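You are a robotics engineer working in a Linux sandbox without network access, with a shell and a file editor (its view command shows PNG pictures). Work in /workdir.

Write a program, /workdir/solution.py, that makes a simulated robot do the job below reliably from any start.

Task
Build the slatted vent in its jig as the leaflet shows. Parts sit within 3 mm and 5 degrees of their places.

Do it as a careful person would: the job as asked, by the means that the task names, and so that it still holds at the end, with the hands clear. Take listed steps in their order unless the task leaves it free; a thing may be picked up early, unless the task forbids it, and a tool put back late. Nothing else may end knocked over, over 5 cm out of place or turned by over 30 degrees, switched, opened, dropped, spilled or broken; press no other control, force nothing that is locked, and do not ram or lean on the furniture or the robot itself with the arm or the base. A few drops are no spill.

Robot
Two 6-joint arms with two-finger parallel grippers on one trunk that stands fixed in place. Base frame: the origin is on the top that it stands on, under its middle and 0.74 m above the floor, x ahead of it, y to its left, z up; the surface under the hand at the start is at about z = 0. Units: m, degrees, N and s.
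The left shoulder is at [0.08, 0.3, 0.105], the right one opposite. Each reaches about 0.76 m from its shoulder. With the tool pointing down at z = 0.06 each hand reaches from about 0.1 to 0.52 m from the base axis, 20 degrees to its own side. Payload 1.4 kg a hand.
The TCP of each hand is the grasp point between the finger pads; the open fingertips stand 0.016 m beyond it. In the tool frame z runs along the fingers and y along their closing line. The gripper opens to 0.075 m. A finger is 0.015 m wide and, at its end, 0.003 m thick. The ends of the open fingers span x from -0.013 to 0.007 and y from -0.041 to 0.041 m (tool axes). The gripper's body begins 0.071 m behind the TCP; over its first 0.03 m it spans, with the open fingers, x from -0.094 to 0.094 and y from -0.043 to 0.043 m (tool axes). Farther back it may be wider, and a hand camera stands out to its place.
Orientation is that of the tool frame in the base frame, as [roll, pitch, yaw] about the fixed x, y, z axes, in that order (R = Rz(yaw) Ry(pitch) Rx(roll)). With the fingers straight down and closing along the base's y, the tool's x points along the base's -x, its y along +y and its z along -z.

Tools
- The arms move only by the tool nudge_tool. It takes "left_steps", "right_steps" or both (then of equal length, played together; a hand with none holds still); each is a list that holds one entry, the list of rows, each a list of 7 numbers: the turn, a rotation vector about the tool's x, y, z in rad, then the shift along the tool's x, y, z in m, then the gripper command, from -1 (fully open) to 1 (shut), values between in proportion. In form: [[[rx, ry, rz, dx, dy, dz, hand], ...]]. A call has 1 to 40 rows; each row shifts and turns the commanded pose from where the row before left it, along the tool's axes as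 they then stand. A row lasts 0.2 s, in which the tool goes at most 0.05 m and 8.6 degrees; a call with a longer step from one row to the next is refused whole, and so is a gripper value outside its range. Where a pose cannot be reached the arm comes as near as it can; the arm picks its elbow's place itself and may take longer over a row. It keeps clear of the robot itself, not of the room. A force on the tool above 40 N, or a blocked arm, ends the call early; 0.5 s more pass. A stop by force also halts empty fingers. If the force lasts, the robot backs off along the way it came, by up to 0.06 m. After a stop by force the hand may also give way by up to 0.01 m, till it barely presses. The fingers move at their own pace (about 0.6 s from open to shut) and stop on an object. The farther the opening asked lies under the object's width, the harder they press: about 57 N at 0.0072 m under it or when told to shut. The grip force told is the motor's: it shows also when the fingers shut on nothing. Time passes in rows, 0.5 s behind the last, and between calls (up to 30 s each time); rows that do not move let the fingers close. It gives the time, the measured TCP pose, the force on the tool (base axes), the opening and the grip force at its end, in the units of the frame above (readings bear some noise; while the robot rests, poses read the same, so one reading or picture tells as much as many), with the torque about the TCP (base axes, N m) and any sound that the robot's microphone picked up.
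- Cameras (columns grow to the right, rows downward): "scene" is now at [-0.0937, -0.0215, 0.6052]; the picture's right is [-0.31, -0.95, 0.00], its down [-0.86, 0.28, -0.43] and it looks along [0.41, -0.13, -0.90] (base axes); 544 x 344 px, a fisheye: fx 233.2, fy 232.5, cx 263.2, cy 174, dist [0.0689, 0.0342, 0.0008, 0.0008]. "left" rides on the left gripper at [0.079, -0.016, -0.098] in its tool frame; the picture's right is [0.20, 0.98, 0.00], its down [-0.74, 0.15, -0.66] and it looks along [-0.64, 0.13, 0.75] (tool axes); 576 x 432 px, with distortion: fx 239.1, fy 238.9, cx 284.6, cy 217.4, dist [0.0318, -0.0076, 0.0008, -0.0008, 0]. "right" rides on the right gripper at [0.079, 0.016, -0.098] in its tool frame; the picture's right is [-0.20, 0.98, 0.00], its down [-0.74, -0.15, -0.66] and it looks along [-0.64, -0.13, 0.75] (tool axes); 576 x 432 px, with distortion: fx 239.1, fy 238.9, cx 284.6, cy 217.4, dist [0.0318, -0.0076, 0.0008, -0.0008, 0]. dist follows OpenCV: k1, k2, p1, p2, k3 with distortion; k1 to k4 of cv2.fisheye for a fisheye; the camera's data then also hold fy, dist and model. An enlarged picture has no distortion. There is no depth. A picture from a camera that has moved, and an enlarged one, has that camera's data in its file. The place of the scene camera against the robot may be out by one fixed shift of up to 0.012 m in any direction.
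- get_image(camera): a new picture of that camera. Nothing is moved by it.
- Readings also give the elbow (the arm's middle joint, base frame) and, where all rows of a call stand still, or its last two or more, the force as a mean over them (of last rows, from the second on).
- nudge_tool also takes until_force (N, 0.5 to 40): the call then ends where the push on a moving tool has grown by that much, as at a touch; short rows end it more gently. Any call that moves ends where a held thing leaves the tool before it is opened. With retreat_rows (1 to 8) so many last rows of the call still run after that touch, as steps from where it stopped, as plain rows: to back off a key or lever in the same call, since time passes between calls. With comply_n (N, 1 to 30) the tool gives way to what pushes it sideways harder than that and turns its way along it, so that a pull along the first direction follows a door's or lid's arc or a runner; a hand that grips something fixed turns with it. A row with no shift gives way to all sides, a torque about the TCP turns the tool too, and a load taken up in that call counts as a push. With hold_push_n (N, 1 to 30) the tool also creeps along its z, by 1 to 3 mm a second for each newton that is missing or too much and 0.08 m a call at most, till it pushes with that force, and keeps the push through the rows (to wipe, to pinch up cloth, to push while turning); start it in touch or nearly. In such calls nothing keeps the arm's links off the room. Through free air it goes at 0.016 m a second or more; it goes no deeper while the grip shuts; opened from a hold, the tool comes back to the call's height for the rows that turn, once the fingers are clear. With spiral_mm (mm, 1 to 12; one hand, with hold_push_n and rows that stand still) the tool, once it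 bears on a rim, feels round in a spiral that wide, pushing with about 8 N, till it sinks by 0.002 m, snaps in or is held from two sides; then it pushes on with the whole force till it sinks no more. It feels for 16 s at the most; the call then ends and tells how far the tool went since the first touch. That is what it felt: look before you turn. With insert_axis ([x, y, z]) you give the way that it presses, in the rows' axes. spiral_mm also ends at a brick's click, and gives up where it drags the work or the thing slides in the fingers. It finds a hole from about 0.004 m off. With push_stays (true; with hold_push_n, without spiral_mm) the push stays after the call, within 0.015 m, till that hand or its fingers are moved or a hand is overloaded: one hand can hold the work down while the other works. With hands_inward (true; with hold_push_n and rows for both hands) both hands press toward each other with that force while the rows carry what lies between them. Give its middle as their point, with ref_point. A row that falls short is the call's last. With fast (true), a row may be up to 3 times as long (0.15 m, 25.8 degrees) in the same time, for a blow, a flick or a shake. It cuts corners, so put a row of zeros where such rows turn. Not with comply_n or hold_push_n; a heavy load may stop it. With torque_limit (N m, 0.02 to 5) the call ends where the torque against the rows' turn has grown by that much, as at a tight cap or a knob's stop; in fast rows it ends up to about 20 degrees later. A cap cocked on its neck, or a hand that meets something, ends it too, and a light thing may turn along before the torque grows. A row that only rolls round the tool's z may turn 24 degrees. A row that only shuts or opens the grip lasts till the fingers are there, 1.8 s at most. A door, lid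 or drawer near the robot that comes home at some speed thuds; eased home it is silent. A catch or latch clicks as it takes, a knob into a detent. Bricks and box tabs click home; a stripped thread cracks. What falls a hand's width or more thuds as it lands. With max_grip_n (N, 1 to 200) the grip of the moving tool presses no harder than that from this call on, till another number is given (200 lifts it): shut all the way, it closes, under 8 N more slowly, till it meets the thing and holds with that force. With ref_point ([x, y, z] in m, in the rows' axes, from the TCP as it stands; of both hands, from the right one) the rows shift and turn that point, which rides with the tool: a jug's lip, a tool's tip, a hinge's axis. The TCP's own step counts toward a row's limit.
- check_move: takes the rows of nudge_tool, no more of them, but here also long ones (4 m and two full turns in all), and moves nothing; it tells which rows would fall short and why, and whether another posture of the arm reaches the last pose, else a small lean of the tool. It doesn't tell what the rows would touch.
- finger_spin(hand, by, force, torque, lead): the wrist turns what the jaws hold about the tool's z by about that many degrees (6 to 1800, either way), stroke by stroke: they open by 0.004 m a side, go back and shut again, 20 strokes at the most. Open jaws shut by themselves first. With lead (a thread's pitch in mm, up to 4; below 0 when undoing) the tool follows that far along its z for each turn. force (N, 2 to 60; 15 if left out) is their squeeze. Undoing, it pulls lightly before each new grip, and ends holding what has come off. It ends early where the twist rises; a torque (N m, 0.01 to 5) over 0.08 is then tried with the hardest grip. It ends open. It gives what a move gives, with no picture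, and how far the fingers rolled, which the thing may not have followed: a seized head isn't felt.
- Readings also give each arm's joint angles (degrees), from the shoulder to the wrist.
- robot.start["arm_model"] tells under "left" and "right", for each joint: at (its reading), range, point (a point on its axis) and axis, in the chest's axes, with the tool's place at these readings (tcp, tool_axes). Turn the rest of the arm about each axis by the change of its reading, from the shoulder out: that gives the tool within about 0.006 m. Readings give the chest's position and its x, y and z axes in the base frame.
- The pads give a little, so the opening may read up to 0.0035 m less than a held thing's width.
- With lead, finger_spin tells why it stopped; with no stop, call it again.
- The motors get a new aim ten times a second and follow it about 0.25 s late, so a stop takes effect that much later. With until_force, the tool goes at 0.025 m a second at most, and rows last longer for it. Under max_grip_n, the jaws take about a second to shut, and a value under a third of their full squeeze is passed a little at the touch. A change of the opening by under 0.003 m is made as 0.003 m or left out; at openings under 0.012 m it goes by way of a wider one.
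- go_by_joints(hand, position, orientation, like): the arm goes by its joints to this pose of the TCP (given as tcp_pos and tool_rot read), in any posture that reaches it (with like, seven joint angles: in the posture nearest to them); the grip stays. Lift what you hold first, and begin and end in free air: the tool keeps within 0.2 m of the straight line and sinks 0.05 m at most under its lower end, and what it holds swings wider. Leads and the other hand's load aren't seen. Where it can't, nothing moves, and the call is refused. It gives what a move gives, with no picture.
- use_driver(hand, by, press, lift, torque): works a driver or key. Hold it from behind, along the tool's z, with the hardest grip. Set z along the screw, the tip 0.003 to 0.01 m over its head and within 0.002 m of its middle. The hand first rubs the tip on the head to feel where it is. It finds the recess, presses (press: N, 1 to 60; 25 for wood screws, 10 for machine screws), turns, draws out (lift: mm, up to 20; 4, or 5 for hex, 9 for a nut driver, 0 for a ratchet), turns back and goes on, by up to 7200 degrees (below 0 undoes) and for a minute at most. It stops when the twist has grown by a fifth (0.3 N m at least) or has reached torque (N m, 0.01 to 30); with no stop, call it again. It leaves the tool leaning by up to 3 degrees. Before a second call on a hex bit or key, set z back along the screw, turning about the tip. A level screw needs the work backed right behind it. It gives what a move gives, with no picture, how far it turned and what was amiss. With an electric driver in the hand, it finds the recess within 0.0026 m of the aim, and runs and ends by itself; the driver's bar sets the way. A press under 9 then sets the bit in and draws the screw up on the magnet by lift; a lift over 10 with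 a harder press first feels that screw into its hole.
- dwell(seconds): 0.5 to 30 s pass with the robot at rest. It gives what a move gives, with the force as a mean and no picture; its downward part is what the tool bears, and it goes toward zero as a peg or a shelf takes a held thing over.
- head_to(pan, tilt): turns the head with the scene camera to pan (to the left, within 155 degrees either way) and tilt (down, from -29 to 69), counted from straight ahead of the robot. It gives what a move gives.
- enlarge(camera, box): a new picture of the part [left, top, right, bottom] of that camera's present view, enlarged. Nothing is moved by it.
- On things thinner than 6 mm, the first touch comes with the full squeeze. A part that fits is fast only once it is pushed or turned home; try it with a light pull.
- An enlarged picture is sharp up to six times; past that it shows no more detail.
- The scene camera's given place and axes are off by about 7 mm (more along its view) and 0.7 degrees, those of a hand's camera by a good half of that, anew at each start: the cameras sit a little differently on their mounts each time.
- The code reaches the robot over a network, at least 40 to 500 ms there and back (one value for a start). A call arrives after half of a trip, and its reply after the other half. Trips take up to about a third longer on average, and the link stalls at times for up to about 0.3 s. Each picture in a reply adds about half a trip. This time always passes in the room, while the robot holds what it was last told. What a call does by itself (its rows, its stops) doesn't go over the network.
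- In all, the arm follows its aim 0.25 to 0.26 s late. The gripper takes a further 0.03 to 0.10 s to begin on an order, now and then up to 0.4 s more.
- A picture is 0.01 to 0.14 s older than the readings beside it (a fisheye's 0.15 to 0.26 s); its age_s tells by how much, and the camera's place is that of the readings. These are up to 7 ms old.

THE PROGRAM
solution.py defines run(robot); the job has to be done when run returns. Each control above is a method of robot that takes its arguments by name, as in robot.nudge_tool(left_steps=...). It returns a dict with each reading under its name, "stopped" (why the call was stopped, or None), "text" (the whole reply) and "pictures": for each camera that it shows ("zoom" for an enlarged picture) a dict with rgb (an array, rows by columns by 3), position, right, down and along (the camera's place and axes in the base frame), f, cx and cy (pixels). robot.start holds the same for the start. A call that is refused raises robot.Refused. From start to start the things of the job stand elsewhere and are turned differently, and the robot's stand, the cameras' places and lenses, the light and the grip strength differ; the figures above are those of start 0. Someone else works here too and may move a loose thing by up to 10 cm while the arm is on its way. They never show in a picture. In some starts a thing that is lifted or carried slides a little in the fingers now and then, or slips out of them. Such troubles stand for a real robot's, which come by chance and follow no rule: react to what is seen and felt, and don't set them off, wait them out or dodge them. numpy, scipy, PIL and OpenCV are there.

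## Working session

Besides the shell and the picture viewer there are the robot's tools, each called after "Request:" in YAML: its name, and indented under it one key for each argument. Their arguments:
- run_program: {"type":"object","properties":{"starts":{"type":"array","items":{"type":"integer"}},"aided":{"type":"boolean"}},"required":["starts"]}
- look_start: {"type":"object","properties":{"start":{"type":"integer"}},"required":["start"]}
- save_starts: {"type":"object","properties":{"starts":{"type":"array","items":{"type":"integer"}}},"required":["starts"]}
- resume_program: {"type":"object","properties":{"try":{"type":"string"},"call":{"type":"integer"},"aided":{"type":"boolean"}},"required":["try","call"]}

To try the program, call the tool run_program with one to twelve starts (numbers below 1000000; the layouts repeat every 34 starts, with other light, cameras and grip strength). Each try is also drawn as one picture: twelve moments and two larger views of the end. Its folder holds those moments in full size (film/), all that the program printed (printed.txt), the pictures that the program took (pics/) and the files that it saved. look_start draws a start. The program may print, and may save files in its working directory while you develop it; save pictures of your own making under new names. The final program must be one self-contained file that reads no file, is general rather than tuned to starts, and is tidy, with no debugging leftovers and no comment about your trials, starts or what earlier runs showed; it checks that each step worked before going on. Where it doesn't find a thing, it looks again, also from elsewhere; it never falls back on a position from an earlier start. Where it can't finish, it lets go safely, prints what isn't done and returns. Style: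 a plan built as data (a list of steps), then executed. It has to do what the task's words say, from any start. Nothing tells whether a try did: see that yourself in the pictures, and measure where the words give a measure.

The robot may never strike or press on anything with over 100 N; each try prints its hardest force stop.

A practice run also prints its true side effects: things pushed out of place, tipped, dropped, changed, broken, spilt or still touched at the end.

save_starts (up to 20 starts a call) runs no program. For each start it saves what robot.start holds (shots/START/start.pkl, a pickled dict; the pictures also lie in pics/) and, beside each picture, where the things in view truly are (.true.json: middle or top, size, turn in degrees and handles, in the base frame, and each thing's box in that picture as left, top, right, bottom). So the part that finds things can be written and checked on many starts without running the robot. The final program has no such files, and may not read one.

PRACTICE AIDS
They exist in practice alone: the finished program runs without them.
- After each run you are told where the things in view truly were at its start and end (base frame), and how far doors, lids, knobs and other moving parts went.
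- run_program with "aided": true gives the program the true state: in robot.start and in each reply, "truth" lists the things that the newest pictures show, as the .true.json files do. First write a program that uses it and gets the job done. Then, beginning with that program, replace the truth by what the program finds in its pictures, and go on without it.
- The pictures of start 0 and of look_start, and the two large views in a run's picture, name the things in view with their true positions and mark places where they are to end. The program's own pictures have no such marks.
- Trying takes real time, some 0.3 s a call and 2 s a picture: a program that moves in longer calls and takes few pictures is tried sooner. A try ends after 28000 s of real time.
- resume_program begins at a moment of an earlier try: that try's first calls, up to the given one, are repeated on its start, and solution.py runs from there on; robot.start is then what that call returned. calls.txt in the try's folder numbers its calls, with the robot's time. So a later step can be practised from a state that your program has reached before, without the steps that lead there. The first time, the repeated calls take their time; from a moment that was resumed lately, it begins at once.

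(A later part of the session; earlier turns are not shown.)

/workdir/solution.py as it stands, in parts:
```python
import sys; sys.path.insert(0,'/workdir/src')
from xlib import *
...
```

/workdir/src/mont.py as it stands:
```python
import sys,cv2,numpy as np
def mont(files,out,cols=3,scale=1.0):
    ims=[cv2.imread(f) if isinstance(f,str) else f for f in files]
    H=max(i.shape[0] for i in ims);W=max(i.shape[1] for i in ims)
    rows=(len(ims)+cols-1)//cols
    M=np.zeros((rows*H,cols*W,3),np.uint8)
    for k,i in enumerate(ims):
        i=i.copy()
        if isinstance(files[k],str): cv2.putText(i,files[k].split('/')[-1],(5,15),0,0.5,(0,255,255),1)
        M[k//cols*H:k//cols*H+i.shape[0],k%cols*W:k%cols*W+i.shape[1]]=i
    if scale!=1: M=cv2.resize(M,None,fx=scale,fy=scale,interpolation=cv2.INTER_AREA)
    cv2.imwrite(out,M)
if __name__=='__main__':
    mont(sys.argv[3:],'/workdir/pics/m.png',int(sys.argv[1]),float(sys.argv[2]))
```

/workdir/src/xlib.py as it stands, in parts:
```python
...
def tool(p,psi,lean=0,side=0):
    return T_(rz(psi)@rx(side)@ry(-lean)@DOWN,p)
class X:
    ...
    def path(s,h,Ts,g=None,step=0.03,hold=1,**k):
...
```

View /workdir/pics/m.png

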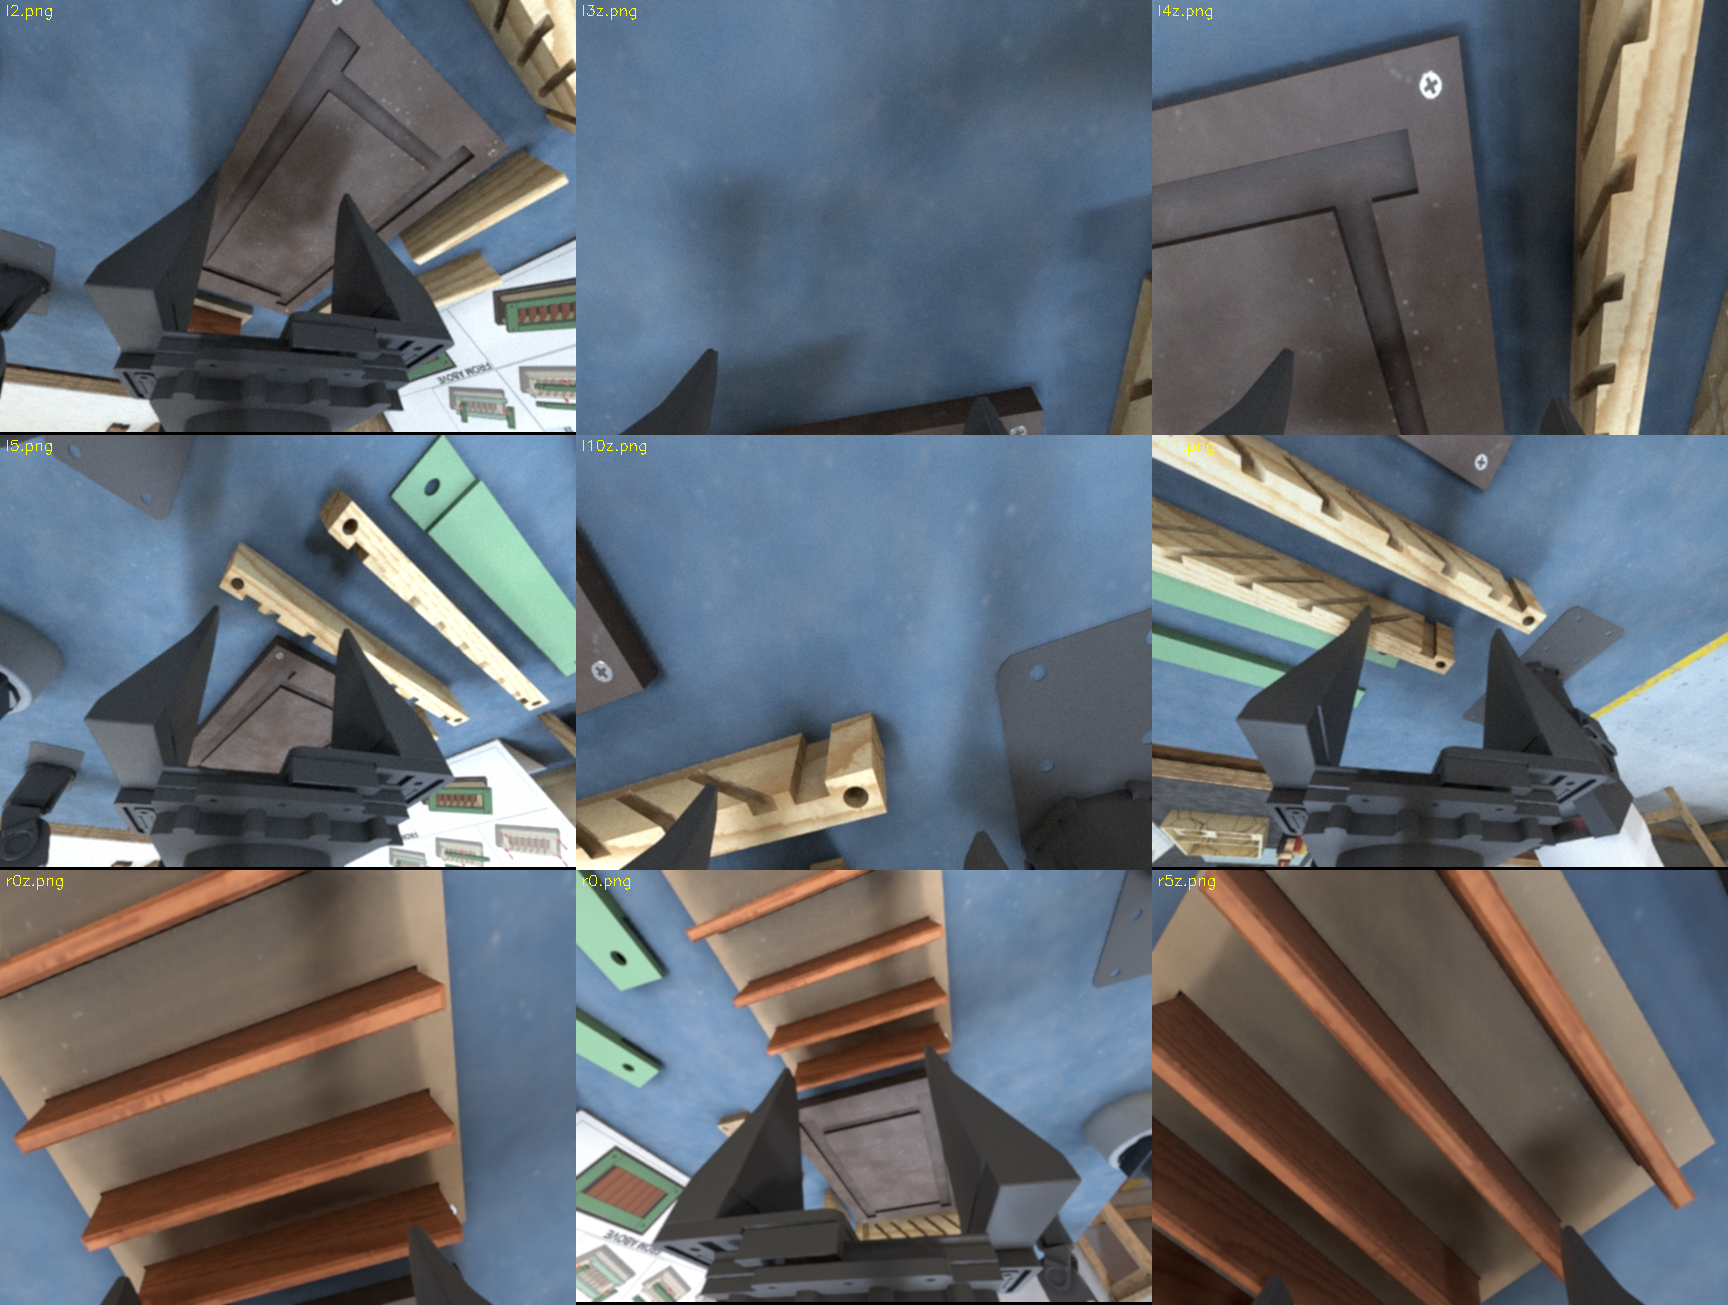

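```bash
cd /workdir; cat > src/a_geom.py <<'E'
"""Builds the slatted vent in its jig: jambs, end boards, slats, dowels, long and short facings.

Everything on the bench is a polyhedral model whose pose is fitted to edges in the pictures.
The same fits tell where the hands truly are, so each part is steered by sight to its seat.
"""
import itertools
from collections import namedtuple

import cv2
import numpy as np
from scipy.spatial import ConvexHull
from scipy.spatial.transform import Rotation

MM = 1e-3
DEG = np.pi / 180
HANDS = ("left", "right")


# ---------------------------------------------------------------- poses

def pose(position=(0, 0, 0), rotation=None):
    T = np.eye(4)
    T[:3, 3] = position
    if rotation is not None:
        T[:3, :3] = rotation
    return T


def turn(vector):
    return cv2.Rodrigues(np.array(vector, float))[0]


def turn_of(R):
    return Rotation.from_matrix(R[:3, :3]).as_rotvec()


def rot(axis, degrees):
    """A turn about the x, y or z axis, as a pose."""
    return pose(rotation=turn(np.eye(3)["xyz".index(axis)] * degrees * DEG))


def inv(T):
    return pose(-T[:3, :3].T @ T[:3, 3], T[:3, :3].T)


def apply(T, points):
    return np.asarray(points) @ T[:3, :3].T + T[:3, 3]


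def step_pose(six):
    """The pose of a step given as shift and rotation vector."""
    return pose(six[:3], turn(six[3:]))


def step_between(A, B):
    """The step from A to B, in A's axes."""
    D = inv(A) @ B
    return np.r_[D[:3, 3], turn_of(D)]


def apart(A, B):
    """Distance and angle between two poses."""
    step = step_between(A, B)
    return np.linalg.norm(step[:3]), np.linalg.norm(step[3:])


def blend(A, B, share):
    return A @ step_pose(step_between(A, B) * share)


def shifted(T, offset):
    return pose(offset) @ T


def unit(vectors):
    vectors = np.asarray(vectors, float)
    return vectors / (np.linalg.norm(vectors, axis=-1, keepdims=True) + 1e-12)


def spread(mm, degrees):
    """Covariance of a pose from standard deviations (one each, or one for every axis)."""
    return np.diag(np.r_[np.ones(3) * mm * MM, np.ones(3) * degrees * DEG] ** 2 + 1e-14)


# ---------------------------------------------------------------- shapes

def box(xs, ys, zs):
    return np.array(list(itertools.product(xs, ys, zs)), float)


def prism(outline, axis, span):
    """An outline in the other two axes, drawn out along the given one."""
    return np.array([np.insert(np.array(p, float), axis, s) for p in outline for s in span])


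def eased_box(half, ease):
    """A box with its edges broken by the given amount."""
    half = np.array(half, float)
    return np.vstack([box(*[(-h, h) for h in half - ease * (1 - np.eye(3)[k])]) for k in range(3)])


class Convex:
    """A convex solid: its corners, its face planes and its edges."""

    def __init__(self, corners):
        hull = ConvexHull(corners)
        self.corners = corners[hull.vertices]
        _, first, face = np.unique(hull.equations.round(6) + 0.0, axis=0,
                                   return_index=True, return_inverse=True)
        self.planes = hull.equations[first]
        face = face.ravel()
        self.edges = []
        for i, neighbours in enumerate(hull.neighbors):
            for k, j in enumerate(neighbours):
                if i < j and face[i] != face[j]:
                    a, b = corners[np.delete(hull.simplices[i], k)]
                    self.edges.append((a, b, hull.equations[i, :3], hull.equations[j, :3]))


class Shape:
    """A union of convex solids (given in mm), with sample points along its true edges."""

    def __init__(self, solids, colour, holes=(), pitch=4.0):
        self.solids = [Convex(np.array(s, float) * MM) for s in solids]
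        self.colour = colour
        self.corners = np.vstack([s.corners for s in self.solids])
        self.low, self.high = self.corners.min(0), self.corners.max(0)
        self.planes = np.vstack([s.planes for s in self.solids])
        self.first_plane = np.cumsum([0] + [len(s.planes) for s in self.solids[:-1]])
        rows = np.vstack([self._sample_edge(*edge, pitch * MM)
                          for solid in self.solids for edge in solid.edges])
        rows = self._true_edges(rows)
        self.is_rim = np.r_[np.zeros(len(rows), bool), np.ones(12 * len(holes), bool)]
        rows = np.vstack([rows] + [self._sample_rim(*hole) for hole in holes])
        self.points, self.reach, self.side_a, self.side_b = np.split(rows, 4, axis=1)
        self.is_smooth = (self.side_a * self.side_b).sum(1) > np.cos(33 * DEG)

    @staticmethod
    def _sample_edge(a, b, side_a, side_b, pitch):
        length = np.linalg.norm(b - a)
        if length < 0.9 * MM:
            return np.zeros((0, 12))
        count = int(np.ceil(length / (pitch * (1 + length / 0.3))))
        points = a + np.outer((np.arange(count) + 0.5) / count, b - a)
        return np.c_[points, np.tile(np.r_[(b - a) / count / 2, side_a, side_b], (count, 1))]

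    @staticmethod
    def _sample_rim(centre, radius, up):
        angles = np.arange(12) * 30 * DEG
        out = np.c_[np.cos(angles), np.sin(angles), np.zeros(12)]
        return np.c_[(np.array(centre) + out * radius) * MM, np.cross([0, 0, 1], out) * 0.6 * MM,
                     np.tile([0, 0, up], (12, 1)), -out]

    def _true_edges(self, rows):
        """Drops the samples on seams and in hollow corners, where solids meet."""
        if len(self.solids) == 1:
            return rows
        angles = (np.arange(16) + 0.5) * np.pi / 8
        u = rows[:, 6:9]
        v = np.cross(unit(rows[:, 3:6]), u)
        ring = rows[:, None, :3] + 0.05 * MM * (np.cos(angles)[:, None] * u[:, None]
                                                + np.sin(angles)[:, None] * v[:, None])
        filled = (self.depth(ring.reshape(-1, 3)) < 0).reshape(-1, 16).sum(1)
        return rows[filled < 8]

    def depth(self, points):
        """About the distance of points from the shape; negative inside."""
        heights = points @ self.planes[:, :3].T + self.planes[:, 3]
        return np.maximum.reduceat(heights, self.first_plane, axis=1).min(1)

    def cast(self, origin, rays):
        """How many ray lengths from the origin each ray first meets the shape (inf if never)."""
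        found = np.full(len(rays), np.inf)
        with np.errstate(divide="ignore", invalid="ignore"):
            t1, t2 = (self.low - origin) / rays, (self.high - origin) / rays
            leave = np.maximum(t1, t2).min(1)
            near = np.flatnonzero((np.minimum(t1, t2).max(1) <= leave) & (leave > 0))
            if len(near):
                slope = rays[near] @ self.planes[:, :3].T + 1e-15
                t = -(self.planes[:, :3] @ origin + self.planes[:, 3]) / slope
                enter = np.maximum.reduceat(np.where(slope < 0, t, -np.inf), self.first_plane, axis=1)
                leave = np.minimum.reduceat(np.where(slope > 0, t, np.inf), self.first_plane, axis=1)
                found[near] = np.where((enter < leave) & (enter > 0), enter, np.inf).min(1)
        return found
E
cat > src/c_see.py <<'E'


# ---------------------------------------------------------------- seeing

class Frame:
    """A pose in a parent frame, with the covariance of what is known about it."""

    def __init__(self, T, parent=None, cov=None):
        self.T, self.parent = T, parent
        self.cov = spread(0, 0) if cov is None else cov

    @property
    def world(self):
        return self.T if self.parent is None else self.parent.world @ self.T

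    def chain(self):
        return [self] + (self.parent.chain() if self.parent else [])


class Body(Frame):
    """A shape at a frame. One that is not exact only hides what lies behind it."""

    def __init__(self, name, shape, T, parent=None, cov=None, exact=True):
        super().__init__(T, parent, cov)
        self.name, self.shape, self.exact = name, shape, exact


class View:
    """A picture and the frame of the camera that took it (x right, y down, z ahead)."""

    def __init__(self, picture, camera):
        self.camera = camera
        self.rgb = cv2.GaussianBlur(picture["rgb"].astype(np.float32), (0, 0), 0.7)
        self.size = np.array(self.rgb.shape[1::-1])
        self.lens = {key: value for key, value in picture.items() if key != "rgb"}

    def inside(self, pixels, margin=0):
        return ((pixels >= margin) & (pixels <= self.size - 1 - margin)).all(-1)


def camera_pose(picture):
    """The pose that the robot gives for a picture's camera."""
    axes = np.c_[picture["right"], picture["down"], picture["along"]]
    return pose(picture["position"], Rotation.from_matrix(axes).as_matrix())


def project(lens, points):
    """Pixels of points given in the camera's axes."""
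    xy = points[..., :2] / np.maximum(points[..., 2:], 1e-3)
    r2 = np.minimum((xy ** 2).sum(-1, keepdims=True), 1e4) + 1e-12
    if lens.get("model") == "fisheye":
        angle = np.arctan(np.sqrt(r2))
        xy = xy * angle * np.polyval(np.r_[lens["dist"][::-1], 1], angle ** 2) / np.sqrt(r2)
    elif lens.get("model") == "radial":
        k1, k2, p1, p2, k3 = lens["dist"]
        r2 = np.minimum(r2, 3.0)
        x, y = xy[..., :1], xy[..., 1:]
        xy = xy * (1 + r2 * (k1 + r2 * (k2 + r2 * k3))) + np.concatenate(
            [2 * p1 * x * y + p2 * (r2 + 2 * x * x), p1 * (r2 + 2 * y * y) + 2 * p2 * x * y], -1)
    return xy * [lens["f"], lens.get("fy", lens["f"])] + [lens["cx"], lens["cy"]] + PIXEL_SHIFT


PIXEL_SHIFT = 0.0


def sample(image, pixels):
    """The image's values at any array of pixel positions."""
    flat = pixels.reshape(-1, 2).astype(np.float32)
    padded = np.r_[flat, np.zeros((-len(flat) % 256, 2), np.float32)].reshape(-1, 256, 2)
    values = cv2.remap(image, padded, None, cv2.INTER_LINEAR, borderMode=cv2.BORDER_REPLICATE)
    return values.reshape(-1, *image.shape[2:])[:len(flat)].reshape(*pixels.shape[:-1], *image.shape[2:])


def chroma(rgb):
    """Colour without brightness: red against blue, and green against both."""
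    r, g, b = np.moveaxis(np.log(np.asarray(rgb, np.float32) + 12), -1, 0)
    return np.stack([r - b, 1.5 * (g - (r + b) / 2)], -1)


def first_hits(bodies, origin, rays):
    """For each ray the distance (in ray lengths) to the first body met, and that body's index."""
    nearest, which = np.full(len(rays), np.inf), np.full(len(rays), -1)
    for index, body in enumerate(bodies):
        back = inv(body.world)
        found = body.shape.cast(apply(back, origin), rays @ back[:3, :3].T)
        closer = found < nearest
        nearest[closer], which[closer] = found[closer], index
    return nearest, which


class Edges:
    """The edge samples of one body that one view should show, and the edges found near them."""

    def __init__(self, view, body, bodies, reach):
        self.view, self.body, self.reach = view, body, reach
        shape, T, C = body.shape, body.world, view.camera.world
        to_camera = inv(C) @ T
        eye = apply(inv(T), C[:3, 3])
        sight = unit(eye - shape.points)
        facing_a, facing_b = (sight * shape.side_a).sum(1), (sight * shape.side_b).sum(1)
        outline = (facing_a > 0) != (facing_b > 0)
        keep = np.where(shape.is_rim, facing_a > 0.3, outline | (~shape.is_smooth & (facing_a > 0.1) & (facing_b > 0.1)))
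        local = apply(to_camera, shape.points)
        pixels = project(view.lens, local)
        keep &= (local[:, 2] > 0.03) & (np.abs(local[:, :2]).max(1) < 2 * local[:, 2]) & view.inside(pixels, 4)
        along = project(view.lens, apply(to_camera, shape.points + shape.reach)) - pixels
        index = np.flatnonzero(keep & (np.linalg.norm(along, axis=1) > 0.25))
        rays = apply(T, shape.points[index]) - C[:3, 3]
        distance = np.linalg.norm(rays, axis=1)
        clear = first_hits(bodies, C[:3, 3], rays)[0] > 1 - 0.6 * MM / distance
        index, rays, distance = index[clear], rays[clear], distance[clear]

        normal = unit(along[index]) @ [[0, 1], [-1, 0]]
        aside = unit(np.cross(rays, shape.reach[index] @ T[:3, :3].T)) * (2.5 * distance / view.lens["f"])[:, None]
        towards = project(view.lens, (rays + aside) @ C[:3, :3]) - pixels[index]
        aside *= np.sign((towards * normal).sum(1))[:, None]
        behind, ahead = (first_hits(bodies, C[:3, 3], rays + s * aside)[1] for s in (-1, 1))
        exact = np.array([b.exact for b in bodies] + [True])
        colours = chroma([COLOURS[b.shape.colour] for b in bodies] + [COLOURS["bench"]])
        usable = exact[behind] & exact[ahead]
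        index = index[usable]
        self.count = len(index)
        self.points, self.pixels, self.normal = shape.points[index], pixels[index], normal[usable]
        self.is_outline = (behind != ahead)[usable]
        if self.count:
            inward = (project(view.lens, apply(to_camera, self.points + MM * shape.side_b[index])) - self.pixels)
            darker = np.sign((inward * self.normal).sum(1)) * shape.is_rim[index]
            self._search(along[index], (colours[ahead] - colours[behind])[usable], darker)

    def _search(self, along, contrast, darker):
        """Finds the likely edges across each sample: their offsets and their weights."""
        length = np.linalg.norm(along, axis=1, keepdims=True)
        taps = np.linspace(-1, 1, 5)[:, None, None] * (along * np.minimum(1, 7 / length))
        offsets = np.arange(-self.reach - 3, self.reach + 4)
        across = self.pixels[:, None] + offsets[:, None] * self.normal[:, None]
        profile = sample(self.view.rgb, across + taps[:, :, None]).mean(0)
        slope = np.linalg.norm(profile[:, 2:] - profile[:, :-2], axis=2)
        before, here, after = slope[:, 1:-3], slope[:, 2:-2], slope[:, 3:-1]
        strength = here / (profile[:, 3:-3].mean(2) + 40)
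        weight = strength ** 2 / (strength ** 2 + 0.12 ** 2)
        weight *= (here >= before) & (here > after) & self.view.inside(across[:, 3:-3], 1)

        tint = chroma(profile)
        change = (tint[:, 6:] + tint[:, 5:-1] - tint[:, 1:-5] - tint[:, :-6]) / 2
        size = np.linalg.norm(contrast, axis=1)[:, None]
        agrees = np.einsum("nkc,nc->nk", change, contrast) / (size ** 2 + 1e-9)
        weight *= np.where(size > 0.25, np.clip(agrees / 0.5, 0.03, 1),
                           0.7 / (1 + (np.linalg.norm(change, axis=2) / 0.35) ** 4))
        brighter = (profile[:, 5:-1] - profile[:, 1:-5]).sum(2) * darker[:, None] > 0
        weight *= ~brighter

        exact = offsets[3:-3] + 0.5 * (before - after) / np.minimum(before - 2 * here + after, -1e-6)
        best = np.argsort(-weight, axis=1)[:, :2 + self.reach // 4]
        self.weights = np.take_along_axis(weight, best, 1)
        self.offsets = np.clip(np.take_along_axis(exact, best, 1), -self.reach - 1, self.reach + 1)

    def linearise(self, frames):
        """How far each sample has moved across its edge, and how that changes with the frames."""
        C = self.view.camera.world
        points = apply(self.body.world, self.points)
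        local = apply(inv(C), points)
        probes = project(self.view.lens, local + np.r_[np.zeros((1, 3)), np.eye(3) * 1e-5][:, None])
        moved = ((probes - self.pixels) * self.normal).sum(2)
        gradient = (moved[1:] - moved[0]).T / 1e-5 @ C[:3, :3].T
        jacobian = np.zeros((self.count, 6 * len(frames)))
        for k, frame in enumerate(frames):
            sign = (frame in self.body.chain()) - (frame in self.view.camera.chain())
            if sign:
                F = frame.world
                jacobian[:, 6 * k:6 * k + 3] = sign * gradient @ F[:3, :3]
                jacobian[:, 6 * k + 3:6 * k + 6] = sign * np.cross(points - F[:3, 3], gradient) @ F[:3, :3]
        return moved[0], jacobian

    def support(self, width=1.5):
        """For each sample, how well an edge in the picture bears it out (0 to 1)."""
        moved = self.linearise([])[0]
        return (self.weights * np.exp(-0.5 * ((self.offsets - moved[:, None]) / width) ** 2)).max(1)


class Fit:
    """Moves the given frames till the edges of the watched bodies lie on edges in the views."""

    PIXEL_NOISE = 1.5
    CLUTTER = 0.08

    def __init__(self, views, watched, bodies, frames):
        self.views, self.watched, self.bodies, self.frames = views, watched, bodies, frames
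        self.prior = [frame.T.copy() for frame in frames]
        self.prior_cov = np.zeros((6 * len(frames),) * 2)
        for k, frame in enumerate(frames):
            self.prior_cov[6 * k:6 * k + 6, 6 * k:6 * k + 6] = frame.cov
        self.cov = self.prior_cov
        self.edges = []

    def run(self, reaches=(12, 5), search=False):
        for stage, reach in enumerate(reaches):
            found = [Edges(view, body, self.bodies, reach) for view in self.views for body in self.watched]
            self.edges = [e for e in found if e.count]
            if not self.edges or not self.frames:
                break
            widths = np.geomspace(max(reach / 2.5, 1.2), 1.0, 7)
            if search and stage == 0:
                self._search(reach)
                widths = np.geomspace(3.0, 1.2, 4)
            for width in widths:
                self._improve(width)
        return self

    def _stack(self):
        moved, jacobian = zip(*[e.linearise(self.frames) for e in self.edges])
        return (np.concatenate(moved), np.vstack(jacobian),
                np.vstack([e.offsets for e in self.edges]), np.vstack([e.weights for e in self.edges]))

    def _move(self, step):
        for k, frame in enumerate(self.frames):
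            frame.T = frame.T @ step_pose(step[6 * k:6 * k + 6])

    def _improve(self, width):
        moved, jacobian, offsets, weights = self._stack()
        gaps = offsets - moved[:, None]
        odds = weights * np.exp(-0.5 * (gaps / width) ** 2)
        share = odds / (odds.sum(1, keepdims=True) + self.CLUTTER) / max(width, self.PIXEL_NOISE) ** 2
        prior = np.linalg.inv(self.prior_cov)
        back = np.concatenate([step_between(f.T, T) for f, T in zip(self.frames, self.prior)])
        self.cov = np.linalg.inv(prior + jacobian.T @ (jacobian * share.sum(1)[:, None]))
        self._move(self.cov @ (prior @ back + jacobian.T @ (share * gaps).sum(1)))

    def _search(self, reach, tries=600):
        """A wide random search, so that the fit does not settle on a neighbouring edge."""
        _, jacobian, offsets, weights = self._stack()
        some = np.linspace(0, len(offsets) - 1, min(len(offsets), 500)).astype(int)
        root = np.linalg.cholesky(self.prior_cov)
        effect, offsets, weights = jacobian[some] @ root, offsets[some], weights[some]
        grid = np.arange(-reach - 6, reach + 7)
        random = np.random.default_rng(0)
        steps = random.normal(size=(4 * tries, len(root)))
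        steps[0] = 0
        scales, axes = np.linalg.eigh(effect.T @ effect / len(some))
        for width in np.geomspace(max(reach / 5, 2.5), 1.5, 6):
            table = (weights[:, :, None] * np.exp(-0.5 * ((offsets[:, :, None] - grid) / width) ** 2)).max(1)
            cells = np.clip(np.rint(steps @ effect.T).astype(int) - grid[0], 0, len(grid) - 1)
            score = table[np.arange(len(some)), cells].sum(1) - 0.5 * (steps ** 2).sum(1)
            best = steps[np.argsort(-score)[:tries // 20]]
            scatter = np.minimum(0.5, 0.5 * width / np.sqrt(np.maximum(scales, 1e-9)))
            steps = np.repeat(best, 20, axis=0) + random.normal(size=(tries, len(root))) * scatter @ axes.T
            steps[::20] = best
        self._move(root @ best[0])

    def support(self, body=None, view=None):
        """The mean support of a body's (or all) edges, and the number of samples behind it."""
        values = [e.support() for e in self.edges if body in (None, e.body) and view in (None, e.view)]
        values = np.concatenate(values) if values else np.zeros(0)
        return (float(values.mean()) if len(values) else 0.0), len(values)

    def cov_of(self, frame):
        k = 6 * self.frames.index(frame)
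        return self.cov[k:k + 6, k:k + 6]

    def keep(self):
        """Stores the narrowed covariances in the frames."""
        for frame in self.frames:
            frame.cov = self.cov_of(frame).copy()
        return self

    def undo(self):
        for frame, T in zip(self.frames, self.prior):
            frame.T = T.copy()
E
cat > src/dev.py <<'E'
import glob,pickle,json,sys,time,os
for f in sorted(glob.glob('/workdir/src/[a-z]_*.py')):
    exec(compile(open(f).read(),f,'exec'),globals())
sys.path.insert(0,'/workdir/src')
from mont import mont
np.set_printoptions(precision=2,suppress=True,linewidth=200)
def draw(fit,view,scale=1,label=''):
    im=np.clip(view.rgb,0,255).astype(np.uint8)[:,:,::-1].copy()
    if scale!=1: im=cv2.resize(im,None,fx=scale,fy=scale,interpolation=cv2.INTER_CUBIC)
    for e in fit.edges:
        if e.view is not view: continue
        px=project(view.lens,apply(inv(view.camera.world)@e.body.world,e.points)); s=e.support()
        for p,q in zip(px,s):
            cv2.circle(im,tuple(np.rint(((p+0.5)*scale-0.5)*16).astype(int)),16,(0,255,0) if q>0.3 else (0,0,255),-1,cv2.LINE_AA,4)
    cv2.putText(im,label,(5,15),0,0.5,(0,255,255),1)
    return im
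def s6(d): return '[%6.2f %6.2f %6.2f | %5.2f %5.2f %5.2f]'%(*(d[:3]*1e3),*(d[3:]/DEG))
def rectify(view,T,xs,ys,ppm=8):
    X,Y=np.meshgrid(np.arange(xs[0],xs[1],1/ppm),np.arange(ys[1],ys[0],-1/ppm))
    P=np.stack([X,Y,0*X],-1)*MM
    px=project(view.lens,apply(inv(view.camera.world)@T,P))
    im=(np.clip(sample(view.rgb,px),0,255)*view.inside(px)[...,None]).astype(np.uint8)[:,:,::-1].copy()
    for x in range(int(np.ceil(xs[0])),int(xs[1])):
        u=int((x-xs[0])*ppm); cv2.line(im,(u,0),(u,10 if x%5==0 else 4),(255,255,255),1)
        if x%10==0: cv2.putText(im,str(x),(u-10,24),0,0.4,(255,255,255),1)
    for y in range(int(np.ceil(ys[0])),int(ys[1])):
        v=int((ys[1]-y)*ppm); cv2.line(im,(0,v),(10 if y%5==0 else 4,v),(255,255,255),1)
        if y%10==0: cv2.putText(im,str(y),(12,v+4),0,0.4,(255,255,255),1)
    return im
E
cat > src/b_parts.py <<'E'


# ---------------------------------------------------------------- the kit, in mm

COLOURS = {"bench": (90, 125, 165), "pine": (215, 185, 135), "green": (125, 175, 135), "cedar": (145, 80, 55),
           "jig": (110, 97, 100), "holder": (150, 128, 100), "robot": (55, 57, 63)}
D=dict(jx=99,jy=165.3,jh=16,jd=6,go=78.7,gi=59.7,gl=146.5,ei=115.8,eo=129.7)

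def jig_shape(D=D):
    jx,jy,h,d,go,gi,gl,ei,eo=[D[k] for k in 'jx jy jh jd go gi gl ei eo'.split()]
    top=(h-d,h)
    solids=[box((-jx,jx),(-jy,jy),(0,h-d)),box((-gi,gi),(-ei,ei),top)]
    for s in (-1,1):
        solids+=[box((s*go,s*jx),(-jy,jy),top),box((-go,go),(s*gl,s*jy),top),box((-gi,gi),(s*eo,s*gl),top)]
    return Shape(solids,'jig')
def plain(size,col): return Shape([box(*[(-s/2,s/2) for s in size])],col)
E
cat > /tmp/t1.py <<'E'
exec(open('/workdir/src/dev.py').read())
L={l['tag']:l for l in pickle.load(open('/workdir/runs/005_start0/log.pkl','rb'))}
jig=Body('jig',jig_shape(),pose((0.3135,0,0)))
print(len(jig.shape.points))
ims=[]
for tag in ['l0','l1','l2','l4','r1','r2','r3','r4','l3']:
    p=L[tag]['pic']; cam=Frame(camera_pose(p),cov=spread(8,3)); v=View(p,cam)
    t=time.time()
    f=Fit([v],[jig],[jig],[cam]).run((30,8,4),search=True)
    print(tag,s6(step_between(camera_pose(p),cam.T)),f.support(),time.time()-t)
    ims.append(draw(f,v,label=tag))
mont(ims,'/workdir/pics/m.png',3)
E
python3 /tmp/t1.py
```

```text
582
l0 [  1.16  -0.81  -3.15 | -0.81 -0.20  2.10] (0.48975049404851106, 384) 0.0460515022277832
l1 [  2.00   2.20  -2.68 |  0.27  0.31  2.18] (0.494571823483168, 221) 0.025209903717041016
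l2 [  1.59   0.06  -2.27 |  0.04 -0.04  2.83] (0.3930121119823977, 384) 0.035460472106933594
l4 [  1.82   5.43  -6.37 |  0.61 -0.36  2.18] (0.440831171939767, 341) 0.03779959678649902
r1 [  8.28  -6.04   1.44 |  0.91 -2.80  3.62] (0.4177244379794652, 419) 0.04022526741027832
r2 [  8.98   1.93   8.39 |  0.55 -4.05  2.68] (0.4699865932345017, 366) 0.03622722625732422
r3 [  4.87  -1.71   3.56 |  1.55 -3.30  3.44] (0.45911840151639843, 261) 0.025534629821777344
r4 [  6.76  -2.29   3.36 |  1.45 -3.62  3.19] (0.4693709039939674, 236) 0.027153968811035156
l3 [  6.77   0.70  -0.13 | -0.54 -0.68  2.30] (0.2854553827680909, 444) 0.0440371036529541
```

View /workdir/pics/m.png

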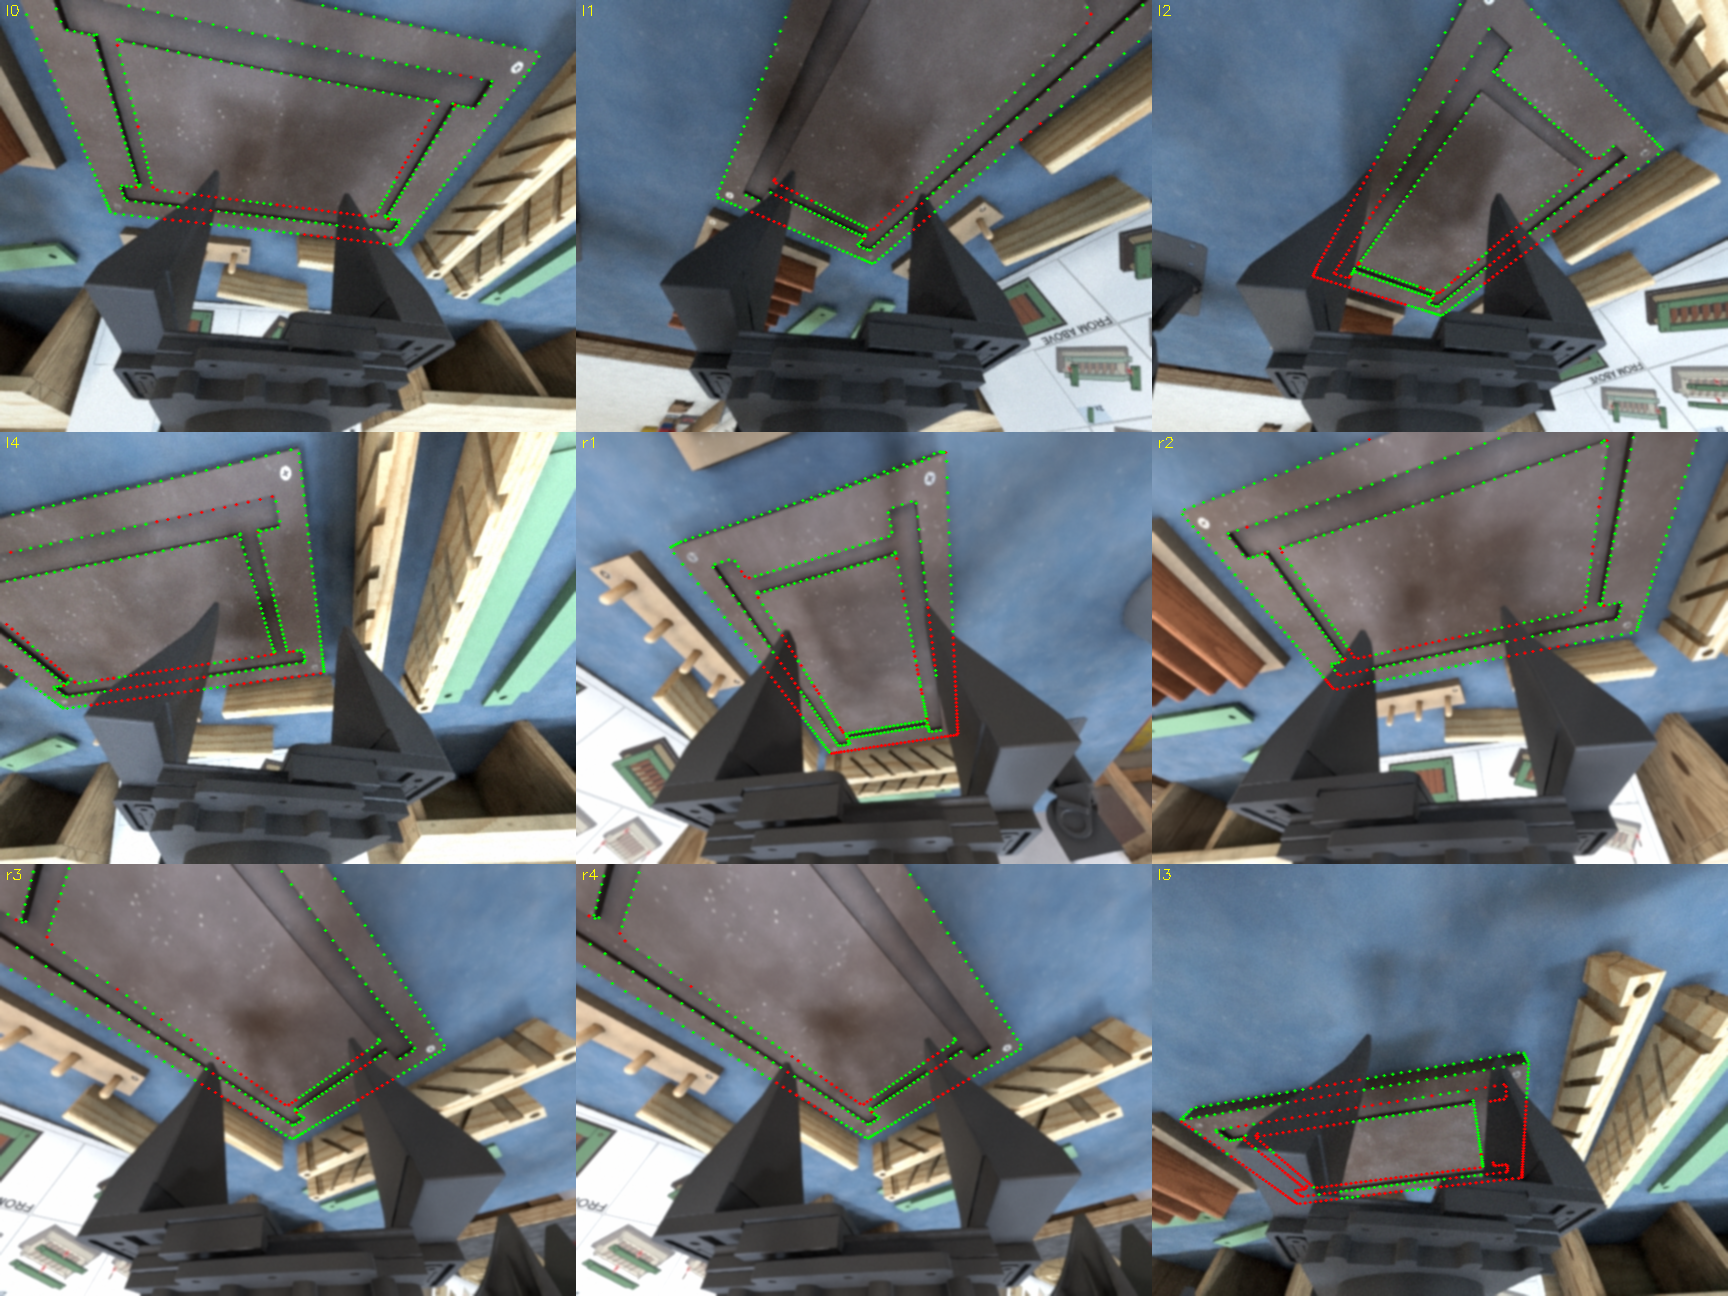

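```bash
cd /workdir; cat > src/d_kin.py <<'E'


# ---------------------------------------------------------------- the arm's geometry

ARM_BASE = {"left": np.array([0.06, 0.3, 0.105]), "right": np.array([0.06, -0.3, 0.105])}
LINKS = np.array([[0, 0, 0], [0.02, 0, 0], [0, 0, 0.264], [-0.06, 0, 0.245], [0, 0, 0.074], [0, 0, 0]])
JOINT_AXES = np.eye(3)[[2, 1, 1, 1, 0, 2]]
WRIST_TO_TCP = np.array([0.044, 0, 0.1663])
JOINT_LOW = np.array([-148, -88, 2, -88, -88, -118]) * DEG
JOINT_HIGH = np.array([148, 118, 175, 88, 88, 118]) * DEG


def joints_from_reading(hand, reading):
    """The six joint angles in radians, counted alike for both arms."""
    angles = np.delete(reading, 2) - np.array([0, 0, 0, 0, 90, 0])
    mirror = -1 if hand == "left" else 1
    return angles * np.array([mirror, 1, 1, 1, mirror, mirror]) * DEG


def link_poses(hand, joints):
    """The frames of the six links and of the tool."""
    T, frames = pose(ARM_BASE[hand]), []
    for link, axis, angle in zip(LINKS, JOINT_AXES, joints):
        T = T @ pose(link, turn(axis * angle))
        frames.append(T)
    return frames + [T @ pose(WRIST_TO_TCP)]


def tool_pose(hand, joints):
    return link_poses(hand, joints)[-1]


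def solve_joints(hand, T):
    """The elbow-up joint angles for a tool pose, and their room to the nearest limit (rad, < 0: out of reach)."""
    wrist = T[:3, 3] - T[:3, :3] @ WRIST_TO_TCP - ARM_BASE[hand]
    swing = np.arctan2(wrist[1], wrist[0])
    R = turn((0, 0, -swing)) @ T[:3, :3]
    pitch = np.arctan2(R[0, 2], R[2, 2]) % (2 * np.pi)
    side = -np.arcsin(np.clip(R[1, 2], -1, 1))
    roll = np.arctan2(R[1, 0], R[1, 1])
    out = np.hypot(*wrist[:2]) - LINKS[1, 0] - LINKS[4, 2] * np.sin(pitch)
    up = wrist[2] - LINKS[4, 2] * np.cos(pitch)
    upper, fore = LINKS[2, 2], np.linalg.norm(LINKS[3])
    cosine = (out ** 2 + up ** 2 - upper ** 2 - fore ** 2) / (2 * upper * fore)
    bend = np.arccos(np.clip(cosine, -1, 1))
    shoulder = np.arctan2(out, up) - np.arctan2(fore * np.sin(bend), upper + fore * np.cos(bend))
    elbow = bend - np.arctan2(LINKS[3, 0], LINKS[3, 2])
    joints = np.array([swing, shoulder, elbow, pitch - shoulder - elbow, side, roll])
    room = min((joints - JOINT_LOW).min(), (JOINT_HIGH - joints).min())
    return joints, min(room, (bend - 20 * DEG) / 3 - max(cosine - 1, 0))


def pointing_down(position, heading, lean=0.0, side=0.0):
    """A tool pose: the camera looks along the heading, and the fingers lean ahead and aside (degrees)."""
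    return pose(position) @ rot("z", heading) @ rot("x", side) @ rot("y", 180 - lean)
E
cat > /tmp/t2.py <<'E'
exec(open('/workdir/src/dev.py').read())
L=pickle.load(open('/workdir/runs/005_start0/log.pkl','rb'))
for l in L[8::6]:
    h=l['cam']; r=l['rep']
    q=joints_from_reading(h,r[h+'_joint angles'])
    T=pose(r[h+'_tcp_pos'],Rotation.from_euler('xyz',r[h+'_tool_rot'],degrees=True).as_matrix())
    print(s6(step_between(T,tool_pose(h,q))),(solve_joints(h,T)[0]-q)/DEG,solve_joints(h,T)[1]/DEG, s6(step_between(T,camera_pose(l['pic']))))
def best(h,p,psi,leans=range(-20,50,5),sides=(0,)):
    return ' '.join('%3.0f'%max(-99,max(solve_joints(h,pointing_down(p,psi,l,s))[1]/DEG for s in sides)) for l in leans)
print('lean',' '.join('%3d'%l for l in range(-20,50,5)))
for n,h,p,psi in [('farjamb-100','left',(0.382,-0.1,0.05),-90),('farjamb-100 up','left',(0.382,-0.1,0.11),-90),('farjamb0','left',(0.382,0,0.05),-90),('farjamb0 up','left',(0.382,0,0.11),-90),('nearjamb-100','left',(0.245,-0.1,0.05),-90),('eb','left',(0.539,0.028,0.04),-90),('eb','right',(0.54,-0.153,0.04),90),('ebL0','left',(0.3135,0.123,0.1),0),('ebR0','left',(0.3135,-0.123,0.1),0),('ebR-100','left',(0.3135,-0.223,0.1),0),('sf','right',(0.565,-0.35,0.017),90),('sf','right',(0.565,-0.35,0.017),-90),('sf','right',(0.53,-0.35,0.017),90),('sf up','right',(0.53,-0.35,0.05),90),('sfL0','right',(0.3135,0.137,0.08),0),('sfL50','right',(0.3135,0.187,0.08),0),('dowel','right',(0.465,0.015,0.04),38),('dowel','right',(0.465,-0.035,0.07),33),('lf','left',(0.487,0.393,0.017),24)]:
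    print('    ',best(h,p,psi),n,h)
E
python3 /tmp/t2.py
```

```text
[ -0.15   0.22  -0.16 |  0.05 -0.02  0.00] [-0.04  0.07 -0.07  0.05 -0.02 -0.05] 7.347423498473605 [ 77.51 -15.06 -98.93 | -34.46 -27.93 74.70]
[ -0.04   0.09  -0.09 | -0.04  0.02 -0.00] [-0.01 -0.03  0.04 -0.06  0.02 -0.01] 23.755459040990715 [ 78.19 -15.61 -98.73 | -34.52 -27.80 74.58]
[  0.12   0.05   0.25 | -0.00 -0.05  0.00] [-0.03  0.07 -0.09  0.07 -0.01 -0.03] 17.230146143443054 [ 79.16 -17.30 -98.92 | -34.48 -27.50 73.89]
[ -0.04   0.12   0.05 | -0.10  0.10 -0.00] [-0.06 -0.13  0.04 -0.05 -0.02 -0.06] 15.048313221437216 [ 77.02 -15.88 -98.93 | -34.47 -27.89 74.69]
[ -0.03   0.02  -0.14 |  0.02  0.04  0.01] [-0.04  0.05  0.   -0.01 -0.03 -0.05] 0.35057462737261275 [ 77.43 -16.89 -97.58 | -34.68 -28.02 74.63]
[  0.13  -0.18  -0.06 | -0.01  0.05 -0.00] [ 0.02  0.02 -0.03 -0.02  0.04  0.02] 6.322218485899692 [ 79.51  15.27 -98.08 | -29.58 -36.21 96.86]
[ -0.20   0.08  -0.19 | -0.04 -0.02  0.00] [ 0.02 -0.01  0.05 -0.01  0.03  0.02] 21.412215564481418 [ 79.03  14.93 -98.38 | -29.52 -36.08 96.82]
lean -20 -15 -10  -5   0   5  10  15  20  25  30  35  40  45
     -55 -48 -41 -34 -27 -20 -13  -3   3   7  10  13  15  17 farjamb-100 left
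     -64 -58 -52 -45 -38 -31 -24 -17 -10   0   5   9  11  14 farjamb-100 up left
     -21 -18  -9   1   6   9  11  13  15  17  19  20  22  23 farjamb0 left
     -27 -24 -22 -19 -11  -0   6   8  11  13  15  16  18  20 farjamb0 up left
     -26 -20 -17  -7   4   8  11  14  16  19  21  23  25  27 nearjamb-100 left
     -57 -52 -47 -42 -37 -32 -27 -23 -18 -14  -9  -2   2   5 eb left
     -23 -20 -17 -14 -11  -9  -4  -0   2   3   5   6   7   8 eb right
      -3   2   7  11  16  20  22  24  25  26  28  29  31  32 ebL0 left
     -39 -35 -31 -27 -22 -18 -13  -9  -2   2   5   7   9  11 ebR0 left
     -79 -75 -70 -66 -61 -57 -53 -48 -44 -39 -35 -31 -27 -23 ebR-100 left
       1   1   1   0   0  -1  -2  -3  -9 -10 -11 -13 -15 -17 sf right
     -13 -11  -9  -8  -7  -3  -2  -1  -0   0   0   0  -0  -1 sf right
       9   9   9   9   9   8   8   7   7   6   5   2  -2  -8 sf right
       7   7   7   7   6   6   5   5   3   0  -3  -7 -12 -22 sf up right
     -41 -37 -32 -28 -23 -19 -14 -10  -3   2   4   7   9  10 sfL0 right
     -60 -56 -51 -47 -42 -38 -34 -29 -25 -20 -16 -12  -8  -1 sfL50 right
     -65 -56 -47 -38 -29 -20 -11   1   7  11  14  17  19  22 dowel right
     -54 -46 -38 -30 -21 -13  -1   5  10  13  16  19  21  23 dowel right
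     -23 -17 -14   2   7  10  13  16  19  21  23  25  27  29 lf left
```

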